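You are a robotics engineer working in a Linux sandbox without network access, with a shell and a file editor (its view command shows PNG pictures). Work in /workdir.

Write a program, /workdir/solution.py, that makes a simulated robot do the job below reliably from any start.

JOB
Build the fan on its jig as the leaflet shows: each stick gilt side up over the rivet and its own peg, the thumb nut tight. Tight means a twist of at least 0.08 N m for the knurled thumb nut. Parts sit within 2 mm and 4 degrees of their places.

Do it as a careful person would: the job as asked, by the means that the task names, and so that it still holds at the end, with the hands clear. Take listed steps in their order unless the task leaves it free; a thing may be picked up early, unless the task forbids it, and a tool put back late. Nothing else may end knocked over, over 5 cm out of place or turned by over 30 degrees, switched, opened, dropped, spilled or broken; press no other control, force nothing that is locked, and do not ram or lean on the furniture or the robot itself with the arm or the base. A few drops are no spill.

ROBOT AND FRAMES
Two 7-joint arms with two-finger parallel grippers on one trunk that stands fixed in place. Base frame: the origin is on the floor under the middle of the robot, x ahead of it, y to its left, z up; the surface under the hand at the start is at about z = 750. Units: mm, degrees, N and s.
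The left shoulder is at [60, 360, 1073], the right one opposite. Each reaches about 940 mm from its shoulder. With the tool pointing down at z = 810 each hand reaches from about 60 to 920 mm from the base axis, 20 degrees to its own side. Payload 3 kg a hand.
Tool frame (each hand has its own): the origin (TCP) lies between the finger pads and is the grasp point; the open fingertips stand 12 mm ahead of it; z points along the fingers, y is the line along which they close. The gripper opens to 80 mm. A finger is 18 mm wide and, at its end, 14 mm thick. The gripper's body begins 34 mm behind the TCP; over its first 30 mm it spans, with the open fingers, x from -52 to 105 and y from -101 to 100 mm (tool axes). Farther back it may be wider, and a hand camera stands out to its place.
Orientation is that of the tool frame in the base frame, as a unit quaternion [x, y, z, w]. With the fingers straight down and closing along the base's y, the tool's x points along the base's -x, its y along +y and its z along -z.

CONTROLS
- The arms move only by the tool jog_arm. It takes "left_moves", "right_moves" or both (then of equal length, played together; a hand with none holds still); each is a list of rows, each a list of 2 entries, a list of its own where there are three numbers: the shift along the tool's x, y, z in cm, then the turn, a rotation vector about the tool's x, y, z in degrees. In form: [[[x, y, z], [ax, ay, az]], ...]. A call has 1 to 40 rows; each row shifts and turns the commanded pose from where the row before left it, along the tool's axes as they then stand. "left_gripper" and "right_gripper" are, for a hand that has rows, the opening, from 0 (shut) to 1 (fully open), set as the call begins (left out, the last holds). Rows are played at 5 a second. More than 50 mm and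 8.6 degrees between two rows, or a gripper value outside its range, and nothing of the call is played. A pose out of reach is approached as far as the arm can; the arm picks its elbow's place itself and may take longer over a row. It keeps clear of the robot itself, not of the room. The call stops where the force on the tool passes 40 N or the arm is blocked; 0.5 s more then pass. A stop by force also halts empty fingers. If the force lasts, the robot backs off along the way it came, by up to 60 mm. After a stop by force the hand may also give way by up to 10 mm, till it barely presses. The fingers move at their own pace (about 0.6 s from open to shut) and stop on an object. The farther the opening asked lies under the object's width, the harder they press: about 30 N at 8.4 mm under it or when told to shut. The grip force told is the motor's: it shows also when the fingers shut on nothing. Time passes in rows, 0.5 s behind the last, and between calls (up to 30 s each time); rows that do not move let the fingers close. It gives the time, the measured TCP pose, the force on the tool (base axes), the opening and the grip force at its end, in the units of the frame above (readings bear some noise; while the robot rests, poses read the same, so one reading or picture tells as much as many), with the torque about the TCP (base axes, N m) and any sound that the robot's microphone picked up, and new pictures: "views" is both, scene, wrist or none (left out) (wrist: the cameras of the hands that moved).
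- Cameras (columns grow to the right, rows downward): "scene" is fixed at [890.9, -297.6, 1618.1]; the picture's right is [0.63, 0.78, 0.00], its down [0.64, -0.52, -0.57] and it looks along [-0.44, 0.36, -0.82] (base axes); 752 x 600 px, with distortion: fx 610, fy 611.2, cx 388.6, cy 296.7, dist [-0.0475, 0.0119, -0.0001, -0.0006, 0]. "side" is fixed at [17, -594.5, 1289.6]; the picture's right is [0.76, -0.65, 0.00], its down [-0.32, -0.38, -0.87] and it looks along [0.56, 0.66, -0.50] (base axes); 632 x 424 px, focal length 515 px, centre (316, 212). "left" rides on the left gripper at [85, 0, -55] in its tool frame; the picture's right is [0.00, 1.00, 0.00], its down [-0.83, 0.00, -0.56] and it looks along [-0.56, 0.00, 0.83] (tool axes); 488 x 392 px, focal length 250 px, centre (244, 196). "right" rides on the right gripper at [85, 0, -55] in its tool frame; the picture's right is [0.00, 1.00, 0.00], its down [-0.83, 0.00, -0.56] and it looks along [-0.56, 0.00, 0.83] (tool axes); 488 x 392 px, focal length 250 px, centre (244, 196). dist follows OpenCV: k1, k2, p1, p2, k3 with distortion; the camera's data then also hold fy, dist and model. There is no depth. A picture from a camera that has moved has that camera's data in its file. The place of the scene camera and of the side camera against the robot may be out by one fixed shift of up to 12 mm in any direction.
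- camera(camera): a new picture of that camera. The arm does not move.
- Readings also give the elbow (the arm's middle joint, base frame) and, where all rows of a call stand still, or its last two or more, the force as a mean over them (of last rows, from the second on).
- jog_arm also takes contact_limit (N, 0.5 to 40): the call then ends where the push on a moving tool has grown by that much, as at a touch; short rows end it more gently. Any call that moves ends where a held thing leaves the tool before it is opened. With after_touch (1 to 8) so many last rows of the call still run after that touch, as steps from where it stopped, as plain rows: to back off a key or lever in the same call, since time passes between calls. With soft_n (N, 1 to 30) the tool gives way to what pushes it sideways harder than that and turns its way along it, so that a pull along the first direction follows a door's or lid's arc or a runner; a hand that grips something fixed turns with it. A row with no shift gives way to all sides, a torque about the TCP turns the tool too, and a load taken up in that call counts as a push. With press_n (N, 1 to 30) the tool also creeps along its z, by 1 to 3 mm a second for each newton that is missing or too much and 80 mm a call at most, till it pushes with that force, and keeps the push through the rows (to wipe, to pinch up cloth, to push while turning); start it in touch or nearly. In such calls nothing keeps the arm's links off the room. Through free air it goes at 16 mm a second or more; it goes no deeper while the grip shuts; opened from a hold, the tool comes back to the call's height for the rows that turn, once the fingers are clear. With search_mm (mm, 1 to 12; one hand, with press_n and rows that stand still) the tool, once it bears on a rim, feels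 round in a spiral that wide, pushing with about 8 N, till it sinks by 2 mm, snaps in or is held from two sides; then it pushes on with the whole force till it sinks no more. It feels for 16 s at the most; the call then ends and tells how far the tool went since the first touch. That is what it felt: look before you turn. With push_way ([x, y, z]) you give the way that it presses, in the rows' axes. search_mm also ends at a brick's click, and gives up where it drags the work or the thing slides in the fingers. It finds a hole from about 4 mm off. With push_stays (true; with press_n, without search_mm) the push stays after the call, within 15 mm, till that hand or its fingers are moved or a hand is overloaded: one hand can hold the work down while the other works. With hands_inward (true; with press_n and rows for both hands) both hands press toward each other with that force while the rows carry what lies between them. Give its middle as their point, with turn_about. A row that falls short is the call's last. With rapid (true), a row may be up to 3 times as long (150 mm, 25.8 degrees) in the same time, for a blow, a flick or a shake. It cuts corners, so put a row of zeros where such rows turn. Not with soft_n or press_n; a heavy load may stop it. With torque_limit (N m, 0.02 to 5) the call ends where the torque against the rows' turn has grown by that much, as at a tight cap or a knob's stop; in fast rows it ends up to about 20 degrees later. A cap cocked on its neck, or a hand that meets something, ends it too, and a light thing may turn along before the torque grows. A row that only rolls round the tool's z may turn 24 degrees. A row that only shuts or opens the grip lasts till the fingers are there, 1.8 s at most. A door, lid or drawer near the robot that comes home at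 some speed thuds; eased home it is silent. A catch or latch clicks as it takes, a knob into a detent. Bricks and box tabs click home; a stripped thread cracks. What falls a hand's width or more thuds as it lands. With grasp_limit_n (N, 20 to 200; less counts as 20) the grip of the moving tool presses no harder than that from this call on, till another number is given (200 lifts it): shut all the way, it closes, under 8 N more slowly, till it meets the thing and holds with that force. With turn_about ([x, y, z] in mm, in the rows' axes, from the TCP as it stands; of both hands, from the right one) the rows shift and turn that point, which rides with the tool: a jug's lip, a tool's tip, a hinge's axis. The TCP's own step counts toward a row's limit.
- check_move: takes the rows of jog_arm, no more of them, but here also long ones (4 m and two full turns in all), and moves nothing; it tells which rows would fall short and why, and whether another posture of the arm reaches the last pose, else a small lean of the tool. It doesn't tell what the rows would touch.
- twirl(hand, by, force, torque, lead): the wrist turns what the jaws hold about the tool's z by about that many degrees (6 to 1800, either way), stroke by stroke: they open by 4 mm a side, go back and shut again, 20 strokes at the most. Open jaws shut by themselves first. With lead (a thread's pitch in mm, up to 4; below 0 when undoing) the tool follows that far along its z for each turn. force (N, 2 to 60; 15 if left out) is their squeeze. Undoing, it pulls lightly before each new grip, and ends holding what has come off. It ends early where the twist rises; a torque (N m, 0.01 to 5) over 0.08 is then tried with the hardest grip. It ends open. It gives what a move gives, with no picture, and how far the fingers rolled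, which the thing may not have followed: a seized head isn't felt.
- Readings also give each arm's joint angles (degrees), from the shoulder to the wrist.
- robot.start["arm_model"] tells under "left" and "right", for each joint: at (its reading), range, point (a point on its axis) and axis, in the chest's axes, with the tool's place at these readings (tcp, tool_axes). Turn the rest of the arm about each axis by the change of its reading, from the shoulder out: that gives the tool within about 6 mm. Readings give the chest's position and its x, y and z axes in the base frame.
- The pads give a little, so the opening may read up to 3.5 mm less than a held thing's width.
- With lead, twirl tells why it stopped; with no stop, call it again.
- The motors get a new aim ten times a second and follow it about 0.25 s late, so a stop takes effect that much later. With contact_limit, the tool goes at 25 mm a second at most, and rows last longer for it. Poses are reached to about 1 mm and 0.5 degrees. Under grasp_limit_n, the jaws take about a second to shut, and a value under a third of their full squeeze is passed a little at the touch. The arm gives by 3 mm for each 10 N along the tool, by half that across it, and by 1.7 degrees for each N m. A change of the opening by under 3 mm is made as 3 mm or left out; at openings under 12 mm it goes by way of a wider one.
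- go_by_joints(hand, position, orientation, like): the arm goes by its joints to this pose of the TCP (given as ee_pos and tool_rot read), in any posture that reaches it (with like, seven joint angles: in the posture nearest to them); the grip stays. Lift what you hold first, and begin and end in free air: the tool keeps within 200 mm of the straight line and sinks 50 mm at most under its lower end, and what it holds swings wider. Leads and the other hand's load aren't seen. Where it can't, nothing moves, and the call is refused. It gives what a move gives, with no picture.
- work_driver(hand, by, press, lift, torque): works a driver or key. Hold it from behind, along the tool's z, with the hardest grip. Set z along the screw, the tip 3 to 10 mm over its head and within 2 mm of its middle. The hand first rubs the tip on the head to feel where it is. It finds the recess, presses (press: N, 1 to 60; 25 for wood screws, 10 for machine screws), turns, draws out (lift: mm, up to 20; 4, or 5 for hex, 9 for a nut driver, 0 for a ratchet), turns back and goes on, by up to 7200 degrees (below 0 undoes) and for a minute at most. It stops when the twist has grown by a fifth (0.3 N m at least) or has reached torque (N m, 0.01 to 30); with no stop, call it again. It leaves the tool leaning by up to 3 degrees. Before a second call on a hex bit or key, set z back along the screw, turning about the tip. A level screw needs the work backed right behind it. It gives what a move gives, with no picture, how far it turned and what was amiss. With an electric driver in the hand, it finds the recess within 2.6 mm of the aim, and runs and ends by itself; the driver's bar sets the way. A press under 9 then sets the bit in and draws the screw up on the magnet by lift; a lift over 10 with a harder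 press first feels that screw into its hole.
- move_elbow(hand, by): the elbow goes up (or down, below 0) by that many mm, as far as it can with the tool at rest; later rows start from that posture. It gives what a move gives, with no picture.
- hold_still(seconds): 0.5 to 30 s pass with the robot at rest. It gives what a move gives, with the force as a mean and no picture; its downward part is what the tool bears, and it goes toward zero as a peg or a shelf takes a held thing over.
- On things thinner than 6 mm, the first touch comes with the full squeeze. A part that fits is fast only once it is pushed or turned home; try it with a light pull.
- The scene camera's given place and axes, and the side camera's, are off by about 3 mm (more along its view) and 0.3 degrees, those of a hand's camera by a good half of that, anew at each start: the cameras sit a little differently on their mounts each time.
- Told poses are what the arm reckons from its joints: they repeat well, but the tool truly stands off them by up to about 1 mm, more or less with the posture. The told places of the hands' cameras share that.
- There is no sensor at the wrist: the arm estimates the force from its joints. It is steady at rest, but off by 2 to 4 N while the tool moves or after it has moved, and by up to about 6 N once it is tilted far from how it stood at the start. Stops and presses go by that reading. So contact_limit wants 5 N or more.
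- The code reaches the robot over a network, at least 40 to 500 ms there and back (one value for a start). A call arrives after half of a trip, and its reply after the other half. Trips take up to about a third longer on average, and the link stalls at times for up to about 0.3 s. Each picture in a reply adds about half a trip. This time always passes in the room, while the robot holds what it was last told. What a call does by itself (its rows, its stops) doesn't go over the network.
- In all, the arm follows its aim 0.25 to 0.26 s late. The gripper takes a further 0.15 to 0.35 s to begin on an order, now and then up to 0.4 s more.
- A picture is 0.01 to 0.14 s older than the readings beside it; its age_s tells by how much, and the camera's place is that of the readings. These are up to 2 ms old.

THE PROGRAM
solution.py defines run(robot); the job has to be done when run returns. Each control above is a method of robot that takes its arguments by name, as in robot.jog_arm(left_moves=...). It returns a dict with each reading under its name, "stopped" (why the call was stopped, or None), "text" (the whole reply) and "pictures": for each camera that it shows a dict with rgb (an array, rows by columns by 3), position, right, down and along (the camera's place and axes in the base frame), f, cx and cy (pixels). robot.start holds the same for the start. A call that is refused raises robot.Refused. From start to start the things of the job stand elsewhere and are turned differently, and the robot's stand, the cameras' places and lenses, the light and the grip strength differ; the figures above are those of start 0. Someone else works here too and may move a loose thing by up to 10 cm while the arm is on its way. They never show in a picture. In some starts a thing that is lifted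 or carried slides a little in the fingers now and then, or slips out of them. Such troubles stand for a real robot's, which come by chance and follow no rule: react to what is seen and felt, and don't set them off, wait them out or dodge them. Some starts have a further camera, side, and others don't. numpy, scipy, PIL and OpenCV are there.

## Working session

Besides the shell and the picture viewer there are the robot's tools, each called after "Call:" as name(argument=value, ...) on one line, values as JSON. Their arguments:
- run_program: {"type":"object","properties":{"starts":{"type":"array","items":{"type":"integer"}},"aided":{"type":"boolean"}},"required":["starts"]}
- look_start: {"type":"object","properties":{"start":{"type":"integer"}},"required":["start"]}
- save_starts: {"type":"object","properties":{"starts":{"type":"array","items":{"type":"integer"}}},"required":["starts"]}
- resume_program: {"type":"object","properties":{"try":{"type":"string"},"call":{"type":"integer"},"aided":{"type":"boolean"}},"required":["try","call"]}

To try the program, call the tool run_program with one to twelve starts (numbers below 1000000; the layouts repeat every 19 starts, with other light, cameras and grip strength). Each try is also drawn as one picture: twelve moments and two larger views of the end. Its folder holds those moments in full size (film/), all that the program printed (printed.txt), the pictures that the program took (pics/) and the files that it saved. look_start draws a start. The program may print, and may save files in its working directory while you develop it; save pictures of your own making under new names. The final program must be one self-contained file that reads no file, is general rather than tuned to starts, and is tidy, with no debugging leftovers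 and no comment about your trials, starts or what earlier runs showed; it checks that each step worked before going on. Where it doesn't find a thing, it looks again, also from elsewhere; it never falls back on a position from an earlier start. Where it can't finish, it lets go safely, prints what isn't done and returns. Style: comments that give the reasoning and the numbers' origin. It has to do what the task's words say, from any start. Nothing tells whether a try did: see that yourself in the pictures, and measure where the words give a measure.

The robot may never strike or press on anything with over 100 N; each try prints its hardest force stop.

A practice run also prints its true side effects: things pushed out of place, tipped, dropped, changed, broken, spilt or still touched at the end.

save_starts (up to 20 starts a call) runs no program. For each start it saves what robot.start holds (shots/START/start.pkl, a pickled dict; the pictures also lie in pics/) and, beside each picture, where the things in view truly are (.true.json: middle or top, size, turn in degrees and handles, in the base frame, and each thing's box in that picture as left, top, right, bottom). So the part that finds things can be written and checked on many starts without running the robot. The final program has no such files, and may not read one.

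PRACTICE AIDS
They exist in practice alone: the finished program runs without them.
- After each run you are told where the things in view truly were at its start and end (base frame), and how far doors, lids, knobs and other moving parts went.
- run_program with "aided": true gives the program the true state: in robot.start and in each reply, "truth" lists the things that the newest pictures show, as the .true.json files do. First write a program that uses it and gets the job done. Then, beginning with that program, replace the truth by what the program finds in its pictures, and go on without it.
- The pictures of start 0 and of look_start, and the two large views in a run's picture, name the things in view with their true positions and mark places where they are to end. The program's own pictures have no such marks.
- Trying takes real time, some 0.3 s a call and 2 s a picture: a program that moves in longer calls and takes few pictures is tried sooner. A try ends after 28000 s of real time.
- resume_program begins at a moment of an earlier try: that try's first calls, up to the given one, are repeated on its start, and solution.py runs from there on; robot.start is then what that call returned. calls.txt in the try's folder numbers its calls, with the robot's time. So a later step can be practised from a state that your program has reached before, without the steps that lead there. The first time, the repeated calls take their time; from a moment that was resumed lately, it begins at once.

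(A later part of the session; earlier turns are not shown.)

Call:
run_program(starts=[5150,27183,2090,2111,30403,45605,76006,95007,190008,380009,570012,950016])

```text
start 5150: the program ran to its end; ended at 833 s after 420 calls; force stops 0; side effects: none; picture: runs/063_start5150/film.png
truly, at the start (base frame, mm): fan jig middle [493.0, 50.0, 780.0], turned -90.0 degrees; fan rivet middle [308.0, 286.0, 775.0], turned -58.0 degrees; fan guard stick middle [373.0, 347.0, 770.0], turned 90.0 degrees; red fan stick middle [538.0, -246.0, 770.0], turned -90.0 degrees; orange fan stick middle [503.0, 347.0, 770.0], turned 90.0 degrees; yellow fan stick middle [343.0, -246.0, 770.0], turned -90.0 degrees; green fan stick middle [603.0, -246.0, 770.0], turned -90.0 degrees; teal fan stick middle [438.0, 347.0, 770.0], turned 90.0 degrees; blue fan stick middle [408.0, -246.0, 770.0], turned -90.0 degrees; purple fan stick middle [568.0, 347.0, 770.0], turned 90.0 degrees; fan guard stick middle [473.0, -246.0, 770.0], turned -90.0 degrees; knurled thumb nut middle [626.0, -74.0, 766.0], turned 148.0 degrees; fan kit board middle [468.0, 50.0, 759.0], turned -90.0 degrees; fan leaflet middle [789.0, -4.0, 883.0], turned -96.0 degrees
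truly, at the end (base frame, mm): fan jig middle [493.0, 50.0, 780.0], turned -90.0 degrees; fan rivet middle [413.0, 50.0, 789.0], turned -91.0 degrees; fan guard stick middle [458.0, 118.0, 779.0], turned 56.0 degrees; red fan stick middle [474.0, 104.0, 781.0], turned 42.0 degrees; orange fan stick middle [485.0, 89.0, 783.0], turned 28.0 degrees; yellow fan stick middle [492.0, 69.0, 785.0], turned 14.0 degrees; green fan stick middle [495.0, 50.0, 787.0], turned 0.0 degrees; teal fan stick middle [492.0, 30.0, 789.0], turned -14.0 degrees; blue fan stick middle [485.0, 12.0, 791.0], turned -28.0 degrees; purple fan stick middle [474.0, -5.0, 793.0], turned -42.0 degrees; fan guard stick middle [459.0, -18.0, 795.0], turned -56.0 degrees; knurled thumb nut middle [413.0, 50.0, 805.0], turned -113.0 degrees
The fan is built.

start 27183: the program ran to its end; ended at 869 s after 369 calls; force stops 0; side effects: none; picture: runs/063_start27183/film.png
truly, at the start (base frame, mm): fan jig middle [493.0, 50.0, 780.0], turned -90.0 degrees; fan rivet middle [326.0, 310.0, 775.0], turned 180.0 degrees; fan guard stick middle [373.0, 347.0, 770.0], turned 90.0 degrees; red fan stick middle [538.0, -246.0, 770.0], turned -90.0 degrees; orange fan stick middle [503.0, 347.0, 770.0], turned 90.0 degrees; yellow fan stick middle [343.0, -246.0, 770.0], turned -90.0 degrees; green fan stick middle [603.0, -246.0, 770.0], turned -90.0 degrees; teal fan stick middle [438.0, 347.0, 770.0], turned 90.0 degrees; blue fan stick middle [408.0, -246.0, 770.0], turned -90.0 degrees; purple fan stick middle [568.0, 347.0, 770.0], turned 90.0 degrees; fan guard stick middle [473.0, -246.0, 770.0], turned -90.0 degrees; knurled thumb nut middle [313.0, -98.0, 766.0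], turned -40.0 degrees; fan leaflet middle [784.0, -10.0, 883.0], turned -84.0 degrees; fan kit board middle [468.0, 50.0, 759.0], turned -90.0 degrees
truly, at the end (base frame, mm): fan jig middle [493.0, 50.0, 780.0], turned -90.0 degrees; fan rivet middle [413.0, 50.0, 789.0], turned -178.0 degrees; fan guard stick middle [459.0, 118.0, 779.0], turned 56.0 degrees; red fan stick middle [474.0, 105.0, 781.0], turned 42.0 degrees; orange fan stick middle [485.0, 88.0, 783.0], turned 28.0 degrees; yellow fan stick middle [493.0, 70.0, 785.0], turned 14.0 degrees; green fan stick middle [495.0, 50.0, 787.0], turned 0.0 degrees; teal fan stick middle [493.0, 30.0, 789.0], turned -14.0 degrees; blue fan stick middle [486.0, 12.0, 791.0], turned -28.0 degrees; purple fan stick middle [474.0, -5.0, 793.0], turned -42.0 degrees; fan guard stick middle [459.0, -18.0, 795.0], turned -56.0 degrees; knurled thumb nut middle [413.0, 50.0, 805.0], turned -28.0 degrees
The fan is built.

start 2090: the program ran to its end; ended at 786 s after 357 calls; force stops 0; side effects: none; picture: runs/063_start2090/film.png
truly, at the start (base frame, mm): fan jig middle [493.0, 100.0, 780.0], turned -90.0 degrees; fan rivet middle [336.0, 104.0, 775.0], turned -54.0 degrees; fan guard stick middle [373.0, 397.0, 770.0], turned 90.0 degrees; red fan stick middle [538.0, -196.0, 770.0], turned -90.0 degrees; orange fan stick middle [503.0, 397.0, 770.0], turned 90.0 degrees; yellow fan stick middle [343.0, -196.0, 770.0], turned -90.0 degrees; green fan stick middle [603.0, -196.0, 770.0], turned -90.0 degrees; teal fan stick middle [438.0, 397.0, 770.0], turned 90.0 degrees; blue fan stick middle [408.0, -196.0, 770.0], turned -90.0 degrees; purple fan stick middle [568.0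, 397.0, 770.0], turned 90.0 degrees; fan guard stick middle [473.0, -196.0, 770.0], turned -90.0 degrees; knurled thumb nut middle [326.0, 275.0, 766.0], turned 4.0 degrees; fan leaflet middle [766.0, 93.0, 883.0], turned -89.0 degrees; fan kit board middle [468.0, 100.0, 759.0], turned -90.0 degrees
truly, at the end (base frame, mm): fan jig middle [493.0, 100.0, 780.0], turned -90.0 degrees; fan rivet middle [413.0, 100.0, 789.0], turned 0.0 degrees; fan guard stick middle [459.0, 167.0, 779.0], turned 56.0 degrees; red fan stick middle [474.0, 154.0, 781.0], turned 42.0 degrees; orange fan stick middle [485.0, 138.0, 783.0], turned 28.0 degrees; yellow fan stick middle [492.0, 120.0, 785.0], turned 14.0 degrees; green fan stick middle [495.0, 100.0, 787.0], turned 0.0 degrees; teal fan stick middle [492.0, 80.0, 789.0], turned -14.0 degrees; blue fan stick middle [485.0, 62.0, 791.0], turned -28.0 degrees; purple fan stick middle [473.0, 46.0, 793.0], turned -42.0 degrees; fan guard stick middle [459.0, 33.0, 795.0], turned -56.0 degrees; knurled thumb nut middle [413.0, 100.0, 805.0], turned -6.0 degrees
The fan is built.

start 2111: the program ran to its end; ended at 751 s after 351 calls; force stops 0; side effects: none; picture: runs/063_start2111/film.png
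truly, at the start (base frame, mm): fan jig middle [493.0, 50.0, 780.0], turned -90.0 degrees; fan rivet middle [361.0, -35.0, 775.0], turned -177.0 degrees; fan guard stick middle [373.0, 347.0, 770.0], turned 90.0 degrees; red fan stick middle [538.0, -246.0, 770.0], turned -90.0 degrees; orange fan stick middle [503.0, 347.0, 770.0], turned 90.0 degrees; yellow fan stick middle [343.0, -246.0, 770.0], turned -90.0 degrees; green fan stick middle [603.0, -246.0, 770.0], turned -90.0 degrees; teal fan stick middle [438.0, 347.0, 770.0], turned 90.0 degrees; blue fan stick middle [408.0, -246.0, 770.0], turned -90.0 degrees; purple fan stick middle [568.0, 347.0, 770.0], turned 90.0 degrees; fan guard stick middle [473.0, -246.0, 770.0], turned -90.0 degrees; knurled thumb nut middle [267.0, 253.0, 757.0], turned 113.0 degrees; fan leaflet middle [779.0, 34.0, 883.0], turned -86.0 degrees; fan kit board middle [468.0, 50.0, 759.0], turned -90.0 degrees
truly, at the end (base frame, mm): fan jig middle [493.0, 50.0, 780.0], turned -90.0 degrees; fan rivet middle [413.0, 50.0, 789.0], turned 179.0 degrees; fan guard stick middle [458.0, 118.0, 779.0], turned 56.0 degrees; red fan stick middle [473.0, 105.0, 781.0], turned 42.0 degrees; orange fan stick middle [485.0, 89.0, 783.0], turned 28.0 degrees; yellow fan stick middle [492.0, 70.0, 785.0], turned 14.0 degrees; green fan stick middle [495.0, 51.0, 787.0], turned 0.0 degrees; teal fan stick middle [492.0, 30.0, 789.0], turned -14.0 degrees; blue fan stick middle [485.0, 12.0, 791.0], turned -28.0 degrees; purple fan stick middle [473.0, -4.0, 793.0], turned -42.0 degrees; fan guard stick middle [459.0, -17.0, 795.0], turned -56.0 degrees; knurled thumb nut middle [413.0, 50.0, 805.0], turned 42.0 degrees
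The fan is built.

start 30403: the program ran to its end; ended at 891 s after 406 calls; force stops 0; side effects: none; picture: runs/063_start30403/film.png
truly, at the start (base frame, mm): fan jig middle [493.0, 50.0, 780.0], turned -90.0 degrees; fan rivet middle [350.0, 96.0, 775.0], turned -46.0 degrees; fan guard stick middle [373.0, 347.0, 770.0], turned 90.0 degrees; red fan stick middle [538.0, -246.0, 770.0], turned -90.0 degrees; orange fan stick middle [503.0, 347.0, 770.0], turned 90.0 degrees; yellow fan stick middle [343.0, -246.0, 770.0], turned -90.0 degrees; green fan stick middle [603.0, -246.0, 770.0], turned -90.0 degrees; teal fan stick middle [438.0, 347.0, 770.0], turned 90.0 degrees; blue fan stick middle [408.0, -246.0, 770.0], turned -90.0 degrees; purple fan stick middle [568.0, 347.0, 770.0], turned 90.0 degrees; fan guard stick middle [473.0, -246.0, 770.0], turned -90.0 degrees; knurled thumb nut middle [321.0, 207.0, 766.0], turned 154.0 degrees; fan kit board middle [468.0, 50.0, 759.0], turned -90.0 degrees; fan leaflet middle [782.0, 14.0, 883.0], turned -93.0 degrees
truly, at the end (base frame, mm): fan jig middle [493.0, 50.0, 780.0], turned -90.0 degrees; fan rivet middle [413.0, 50.0, 789.0], turned -1.0 degrees; fan guard stick middle [458.0, 117.0, 779.0], turned 56.0 degrees; red fan stick middle [474.0, 104.0, 781.0], turned 42.0 degrees; orange fan stick middle [485.0, 88.0, 783.0], turned 28.0 degrees; yellow fan stick middle [492.0, 69.0, 785.0], turned 14.0 degrees; green fan stick middle [495.0, 50.0, 787.0], turned 0.0 degrees; teal fan stick middle [492.0, 31.0, 789.0], turned -14.0 degrees; blue fan stick middle [485.0, 12.0, 791.0], turned -28.0 degrees; purple fan stick middle [473.0, -5.0, 793.0], turned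 -42.0 degrees; fan guard stick middle [459.0, -18.0, 795.0], turned -56.0 degrees; knurled thumb nut middle [413.0, 50.0, 805.0], turned 153.0 degrees
Looking again: the stick sits badly in the fingers
The fan is built.

start 45605: the program ran to its end; ended at 775 s after 365 calls; force stops 0; side effects: none; picture: runs/063_start45605/film.png
truly, at the start (base frame, mm): fan jig middle [493.0, 50.0, 780.0], turned -90.0 degrees; fan rivet middle [256.0, 79.0, 766.0], turned 86.0 degrees; fan guard stick middle [373.0, 347.0, 770.0], turned 90.0 degrees; red fan stick middle [538.0, -246.0, 770.0], turned -90.0 degrees; orange fan stick middle [503.0, 347.0, 770.0], turned 90.0 degrees; yellow fan stick middle [343.0, -246.0, 770.0], turned -90.0 degrees; green fan stick middle [603.0, -246.0, 770.0], turned -90.0 degrees; teal fan stick middle [438.0, 347.0, 770.0], turned 90.0 degrees; blue fan stick middle [408.0, -246.0, 770.0], turned -90.0 degrees; purple fan stick middle [568.0, 347.0, 770.0], turned 90.0 degrees; fan guard stick middle [473.0, -246.0, 770.0], turned -90.0 degrees; knurled thumb nut middle [357.0, 128.0, 766.0], turned 72.0 degrees; fan kit board middle [468.0, 50.0, 759.0], turned -90.0 degrees; fan leaflet middle [768.0, 5.0, 883.0], turned -88.0 degrees
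truly, at the end (base frame, mm): fan jig middle [493.0, 50.0, 780.0], turned -90.0 degrees; fan rivet middle [413.0, 50.0, 789.0], turned 89.0 degrees; fan guard stick middle [458.0, 117.0, 779.0], turned 56.0 degrees; red fan stick middle [474.0, 105.0, 781.0], turned 42.0 degrees; orange fan stick middle [485.0, 88.0, 783.0], turned 28.0 degrees; yellow fan stick middle [492.0, 69.0, 785.0], turned 14.0 degrees; green fan stick middle [495.0, 50.0, 787.0], turned 0.0 degrees; teal fan stick middle [492.0, 30.0, 789.0], turned -14.0 degrees; blue fan stick middle [485.0, 12.0, 791.0], turned -28.0 degrees; purple fan stick middle [473.0, -4.0, 793.0], turned -42.0 degrees; fan guard stick middle [458.0, -18.0, 795.0], turned -56.0 degrees; knurled thumb nut middle [413.0, 50.0, 805.0], turned 72.0 degrees
The fan is built.

start 76006: the program ran to its end; ended at 833 s after 350 calls; force stops 0; side effects: none; picture: runs/063_start76006/film.png
truly, at the start (base frame, mm): fan jig middle [525.0, 103.0, 780.0], turned 9.0 degrees; fan rivet middle [426.0, 351.0, 775.0], turned 125.0 degrees; fan guard stick middle [473.0, 347.0, 770.0], turned 90.0 degrees; red fan stick middle [638.0, -246.0, 770.0], turned -90.0 degrees; orange fan stick middle [603.0, 347.0, 770.0], turned 90.0 degrees; yellow fan stick middle [443.0, -246.0, 770.0], turned -90.0 degrees; green fan stick middle [703.0, -246.0, 770.0], turned -90.0 degrees; teal fan stick middle [538.0, 347.0, 770.0], turned 90.0 degrees; blue fan stick middle [508.0, -246.0, 770.0], turned -90.0 degrees; purple fan stick middle [668.0, 347.0, 770.0], turned 90.0 degrees; fan guard stick middle [573.0, -246.0, 770.0], turned -90.0 degrees; knurled thumb nut middle [365.0, -275.0, 757.0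], turned 134.0 degrees; fan kit board middle [568.0, 50.0, 759.0], turned -90.0 degrees; fan leaflet middle [874.0, 104.0, 883.0], turned -90.0 degrees
truly, at the end (base frame, mm): fan jig middle [525.0, 103.0, 780.0], turned 8.0 degrees; fan rivet middle [537.0, 24.0, 789.0], turned 98.0 degrees; fan guard stick middle [464.0, 58.0, 779.0], turned 155.0 degrees; red fan stick middle [474.0, 75.0, 781.0], turned 141.0 degrees; orange fan stick middle [489.0, 90.0, 783.0], turned 126.0 degrees; yellow fan stick middle [506.0, 99.0, 785.0], turned 112.0 degrees; green fan stick middle [525.0, 104.0, 787.0], turned 98.0 degrees; teal fan stick middle [545.0, 105.0, 789.0], turned 84.0 degrees; blue fan stick middle [564.0, 101.0, 791.0], turned 70.0 degrees; purple fan stick middle [582.0, 92.0, 793.0], turned 57.0 degrees; fan guard stick middle [598.0, 79.0, 795.0], turned 42.0 degrees; knurled thumb nut middle [537.0, 24.0, 805.0], turned -146.0 degrees; label roll middle [370.0, 820.0, 925.0], turned 90.0 degrees
The fan is built.

start 95007: the program ran to its end; ended at 903 s after 416 calls; force stops 0; side effects: none; picture: runs/063_start95007/film.png
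truly, at the start (base frame, mm): fan jig middle [493.0, 50.0, 780.0], turned -90.0 degrees; fan rivet middle [293.0, 375.0, 775.0], turned -57.0 degrees; fan guard stick middle [373.0, 347.0, 770.0], turned 90.0 degrees; red fan stick middle [538.0, -246.0, 770.0], turned -90.0 degrees; orange fan stick middle [503.0, 347.0, 770.0], turned 90.0 degrees; yellow fan stick middle [343.0, -246.0, 770.0], turned -90.0 degrees; green fan stick middle [603.0, -246.0, 770.0], turned -90.0 degrees; teal fan stick middle [438.0, 347.0, 770.0], turned 90.0 degrees; blue fan stick middle [408.0, -246.0, 770.0], turned -90.0 degrees; purple fan stick middle [568.0, 347.0, 770.0], turned 90.0 degrees; fan guard stick middle [473.0, -246.0, 770.0], turned -90.0 degrees; knurled thumb nut middle [278.0, 57.0, 757.0], turned -111.0 degrees; fan leaflet middle [788.0, 52.0, 883.0], turned -89.0 degrees; fan kit board middle [468.0, 50.0, 759.0], turned -90.0 degrees
truly, at the end (base frame, mm): fan jig middle [493.0, 50.0, 780.0], turned -90.0 degrees; fan guard stick middle [458.0, 118.0, 779.0], turned 56.0 degrees; red fan stick middle [473.0, 105.0, 781.0], turned 42.0 degrees; orange fan stick middle [485.0, 88.0, 783.0], turned 28.0 degrees; yellow fan stick middle [492.0, 69.0, 785.0], turned 14.0 degrees; green fan stick middle [494.0, 50.0, 787.0], turned 0.0 degrees; teal fan stick middle [492.0, 30.0, 789.0], turned -14.0 degrees; blue fan stick middle [485.0, 12.0, 791.0], turned -28.0 degrees; purple fan stick middle [474.0, -4.0, 793.0], turned -42.0 degrees; fan guard stick middle [458.0, -18.0, 795.0], turned -56.0 degrees; knurled thumb nut middle [413.0, 50.0, 805.0], turned -101.0 degrees
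Looking again: the right hand was stopped in row 4 (right hand): the held thing left the tool; the commanded pose is now the measured one
The fan is built.

start 190008: the program ran to its end; ended at 1043 s after 513 calls; force stops 0; side effects: none; picture: runs/063_start190008/film.png
truly, at the start (base frame, mm): fan jig middle [543.0, 100.0, 780.0], turned -90.0 degrees; fan rivet middle [347.0, 225.0, 775.0], turned -90.0 degrees; fan guard stick middle [423.0, 397.0, 770.0], turned 90.0 degrees; red fan stick middle [588.0, -196.0, 770.0], turned -90.0 degrees; orange fan stick middle [553.0, 397.0, 770.0], turned 90.0 degrees; yellow fan stick middle [393.0, -196.0, 770.0], turned -90.0 degrees; green fan stick middle [653.0, -196.0, 770.0], turned -90.0 degrees; teal fan stick middle [488.0, 397.0, 770.0], turned 90.0 degrees; blue fan stick middle [458.0, -196.0, 770.0], turned -90.0 degrees; purple fan stick middle [618.0, 397.0, 770.0], turned 90.0 degrees; fan guard stick middle [523.0, -196.0, 770.0], turned -90.0 degrees; knurled thumb nut middle [326.0, 133.0, 760.0], turned 74.0 degrees; fan kit board middle [518.0, 100.0, 759.0], turned -90.0 degrees; fan leaflet middle [824.0, 89.0, 883.0], turned -93.0 degrees
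truly, at the end (base frame, mm): fan jig middle [543.0, 100.0, 780.0], turned -90.0 degrees; fan rivet middle [463.0, 100.0, 789.0], turned -91.0 degrees; fan guard stick middle [508.0, 168.0, 779.0], turned 56.0 degrees; red fan stick middle [523.0, 155.0, 781.0], turned 42.0 degrees; orange fan stick middle [535.0, 138.0, 783.0], turned 28.0 degrees; yellow fan stick middle [542.0, 120.0, 785.0], turned 14.0 degrees; green fan stick middle [544.0, 100.0, 787.0], turned 0.0 degrees; teal fan stick middle [542.0, 80.0, 789.0], turned -14.0 degrees; blue fan stick middle [535.0, 62.0, 791.0], turned -28.0 degrees; purple fan stick middle [524.0, 46.0, 793.0], turned -42.0 degrees; fan guard stick middle [509.0, 33.0, 795.0], turned -56.0 degrees; knurled thumb nut middle [463.0, 100.0, 805.0], turned -150.0 degrees; label roll middle [320.0, 870.0, 925.0], turned 90.0 degrees
Looking again: the left hand was stopped in row 5 (left hand): the held thing left the tool; the commanded pose is now the measured one
Looking again: the left hand was stopped in row 4 (left hand): the held thing left the tool; the commanded pose is now the measured one
Looking again: the stick sits badly in the fingers
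The fan is built.

start 380009: the program ran to its end; ended at 1024 s after 415 calls; force stops 0; side effects: none; picture: runs/063_start380009/film.png
truly, at the start (base frame, mm): fan jig middle [493.0, 50.0, 780.0], turned -90.0 degrees; fan rivet middle [305.0, -117.0, 775.0], turned 178.0 degrees; fan guard stick middle [373.0, 347.0, 770.0], turned 90.0 degrees; red fan stick middle [538.0, -246.0, 770.0], turned -90.0 degrees; orange fan stick middle [503.0, 347.0, 770.0], turned 90.0 degrees; yellow fan stick middle [343.0, -246.0, 770.0], turned -90.0 degrees; green fan stick middle [603.0, -246.0, 770.0], turned -90.0 degrees; teal fan stick middle [438.0, 347.0, 770.0], turned 90.0 degrees; blue fan stick middle [408.0, -246.0, 770.0], turned -90.0 degrees; purple fan stick middle [568.0, 347.0, 770.0], turned 90.0 degrees; fan guard stick middle [473.0, -246.0, 770.0], turned -90.0 degrees; knurled thumb nut middle [348.0, 15.0, 766.0], turned 132.0 degrees; fan leaflet middle [766.0, 86.0, 883.0], turned -90.0 degrees; fan kit board middle [468.0, 50.0, 759.0], turned -90.0 degrees
truly, at the end (base frame, mm): fan jig middle [493.0, 50.0, 780.0], turned -90.0 degrees; fan rivet middle [413.0, 51.0, 789.0], turned 179.0 degrees; fan guard stick middle [459.0, 118.0, 779.0], turned 56.0 degrees; red fan stick middle [473.0, 105.0, 781.0], turned 42.0 degrees; orange fan stick middle [485.0, 89.0, 783.0], turned 28.0 degrees; yellow fan stick middle [492.0, 70.0, 785.0], turned 14.0 degrees; green fan stick middle [494.0, 50.0, 787.0], turned 0.0 degrees; teal fan stick middle [492.0, 30.0, 789.0], turned -14.0 degrees; blue fan stick middle [485.0, 12.0, 791.0], turned -28.0 degrees; purple fan stick middle [474.0, -4.0, 793.0],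 turned -42.0 degrees; fan guard stick middle [458.0, -17.0, 795.0], turned -56.0 degrees; knurled thumb nut middle [413.0, 51.0, 805.0], turned -179.0 degrees
Looking again: the left hand was stopped in row 4 (left hand): the held thing left the tool; the commanded pose is now the measured one
The fan is built.

start 570012: the program ran to its end; ended at 917 s after 401 calls; force stops 0; side effects: none; picture: runs/063_start570012/film.png
truly, at the start (base frame, mm): fan jig middle [474.0, 52.0, 780.0], turned -17.0 degrees; fan rivet middle [274.0, -166.0, 766.0], turned -81.0 degrees; fan guard stick middle [373.0, 347.0, 770.0], turned 90.0 degrees; red fan stick middle [538.0, -246.0, 770.0], turned -90.0 degrees; orange fan stick middle [503.0, 347.0, 770.0], turned 90.0 degrees; yellow fan stick middle [343.0, -246.0, 770.0], turned -90.0 degrees; green fan stick middle [603.0, -246.0, 770.0], turned -90.0 degrees; teal fan stick middle [438.0, 347.0, 770.0], turned 90.0 degrees; blue fan stick middle [408.0, -246.0, 770.0], turned -90.0 degrees; purple fan stick middle [568.0, 347.0, 770.0], turned 90.0 degrees; fan guard stick middle [473.0, -246.0, 770.0], turned -90.0 degrees; knurled thumb nut middle [257.0, -131.0, 757.0], turned -104.0 degrees; fan kit board middle [468.0, 50.0, 759.0], turned -90.0 degrees; fan leaflet middle [781.0, -20.0, 883.0], turned -91.0 degrees
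truly, at the end (base frame, mm): fan jig middle [474.0, 52.0, 780.0], turned -17.0 degrees; fan rivet middle [451.0, -25.0, 789.0], turned -18.0 degrees; fan guard stick middle [400.0, 38.0, 779.0], turned 129.0 degrees; red fan stick middle [417.0, 49.0, 781.0], turned 115.0 degrees; orange fan stick middle [435.0, 55.0, 783.0], turned 101.0 degrees; yellow fan stick middle [456.0, 57.0, 785.0], turned 87.0 degrees; green fan stick middle [475.0, 53.0, 787.0], turned 73.0 degrees; teal fan stick middle [493.0, 45.0, 789.0], turned 59.0 degrees; blue fan stick middle [509.0, 33.0, 791.0], turned 45.0 degrees; purple fan stick middle [521.0, 17.0, 793.0], turned 31.0 degrees; fan guard stick middle [529.0, -1.0, 795.0], turned 17.0 degrees; knurled thumb nut middle [451.0, -25.0, 805.0], turned 104.0 degrees
The fan is built.

start 950016: the program ran to its end; ended at 882 s after 400 calls; force stops 0; side effects: none; picture: runs/063_start950016/film.png
truly, at the start (base frame, mm): fan jig middle [461.0, -12.0, 780.0], turned 0.0 degrees; fan rivet middle [350.0, 168.0, 775.0], turned 152.0 degrees; fan guard stick middle [373.0, 347.0, 770.0], turned 90.0 degrees; red fan stick middle [538.0, -246.0, 770.0], turned -90.0 degrees; orange fan stick middle [503.0, 347.0, 770.0], turned 90.0 degrees; yellow fan stick middle [343.0, -246.0, 770.0], turned -90.0 degrees; green fan stick middle [603.0, -246.0, 770.0], turned -90.0 degrees; teal fan stick middle [438.0, 347.0, 770.0], turned 90.0 degrees; blue fan stick middle [408.0, -246.0, 770.0], turned -90.0 degrees; purple fan stick middle [568.0, 347.0, 770.0], turned 90.0 degrees; fan guard stick middle [473.0, -246.0, 770.0], turned -90.0 degrees; knurled thumb nut middle [307.0, 163.0, 766.0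], turned -23.0 degrees; fan kit board middle [468.0, 50.0, 759.0], turned -90.0 degrees; fan leaflet middle [783.0, 91.0, 883.0], turned -85.0 degrees
truly, at the end (base frame, mm): fan jig middle [461.0, -12.0, 780.0], turned 0.0 degrees; fan rivet middle [461.0, -92.0, 789.0], turned 179.0 degrees; fan guard stick middle [394.0, -47.0, 779.0], turned 146.0 degrees; red fan stick middle [407.0, -31.0, 781.0], turned 131.0 degrees; orange fan stick middle [423.0, -20.0, 783.0], turned 118.0 degrees; yellow fan stick middle [442.0, -13.0, 785.0], turned 104.0 degrees; green fan stick middle [462.0, -10.0, 787.0], turned 90.0 degrees; teal fan stick middle [481.0, -13.0, 789.0], turned 76.0 degrees; blue fan stick middle [500.0, -20.0, 791.0], turned 62.0 degrees; purple fan stick middle [516.0, -32.0, 793.0], turned 48.0 degrees; fan guard stick middle [529.0, -47.0, 795.0], turned 34.0 degrees; knurled thumb nut middle [461.0, -92.0, 805.0], turned -42.0 degrees
Looking again: the stick does not lie in its place
The fan is built.
```

```bash
cd /workdir && cmp solution.py dev/final_v63.py && cmp solution.py runs/063_start950016/solution.py && echo "same as tested"; grep -n -i -E "\b(trial|start [0-9]|earlier run|debug|truth|pickle|imwrite|open\()" solution.py; grep -n "print(" solution.py; for r in runs/063_*; do echo -n "$(basename $r | cut -c10-):$(grep -c twirl $r/calls.txt) "; done; echo; cat dev/last.py | head -20; python3 dev/last.py 63
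```

```text
same as tested
2048:                print(f"Looking again: {mishap}")
2054:        print("Not done: " + ", ".join(self.undone()) if self.undone() else "The fan is built.")
190008:4 2090:4 2111:4 27183:5 30403:4 380009:4 45605:4 5150:4 570012:4 76006:4 950016:4 95007:4 
import cv2,glob,sys,numpy as np
ims=[]
for d in sorted(glob.glob(f'/workdir/runs/{int(sys.argv[1]):03d}_*')):
    f=sorted(glob.glob(d+'/pics/*.png'))[-1]
    im=cv2.resize(cv2.imread(f),None,fx=0.7,fy=0.7,interpolation=cv2.INTER_AREA); cv2.putText(im,d.split('start')[1],(5,20),0,0.7,(0,255,255),2); ims.append(im)
c=3 if len(ims)<=9 else 4
while len(ims)%c: ims.append(0*ims[0])
cv2.imwrite('/tmp/m.png',np.vstack([np.hstack(ims[i:i+c]) for i in range(0,len(ims),c)]))
```

View /tmp/m.png

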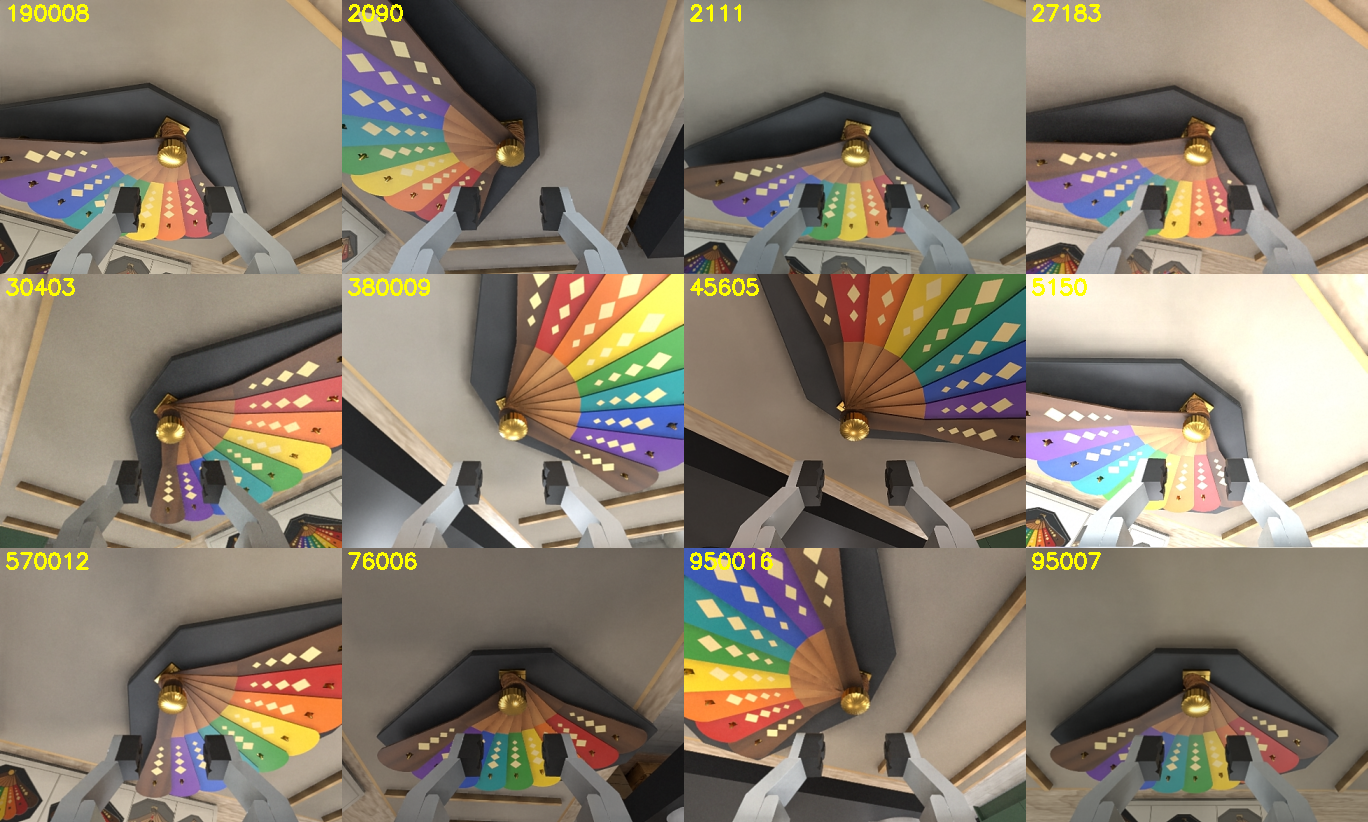

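```bash
cd /workdir && cmp solution.py dev/final_v63.py && echo identical && python3 -c "import ast;ast.parse(open('solution.py').read());print('parses')" && wc -l solution.py && grep -nE "open\(|pickle|imwrite|\.save\(|truth|import " solution.py
```

```text
identical
parses
2058 solution.py
11:import collections
12:import contextlib
13:import copy
14:import itertools
15:import math
16:import re
18:import cv2
19:import numpy as np
20:from scipy.optimize import least_squares
21:from scipy.spatial.transform import Rotation
```

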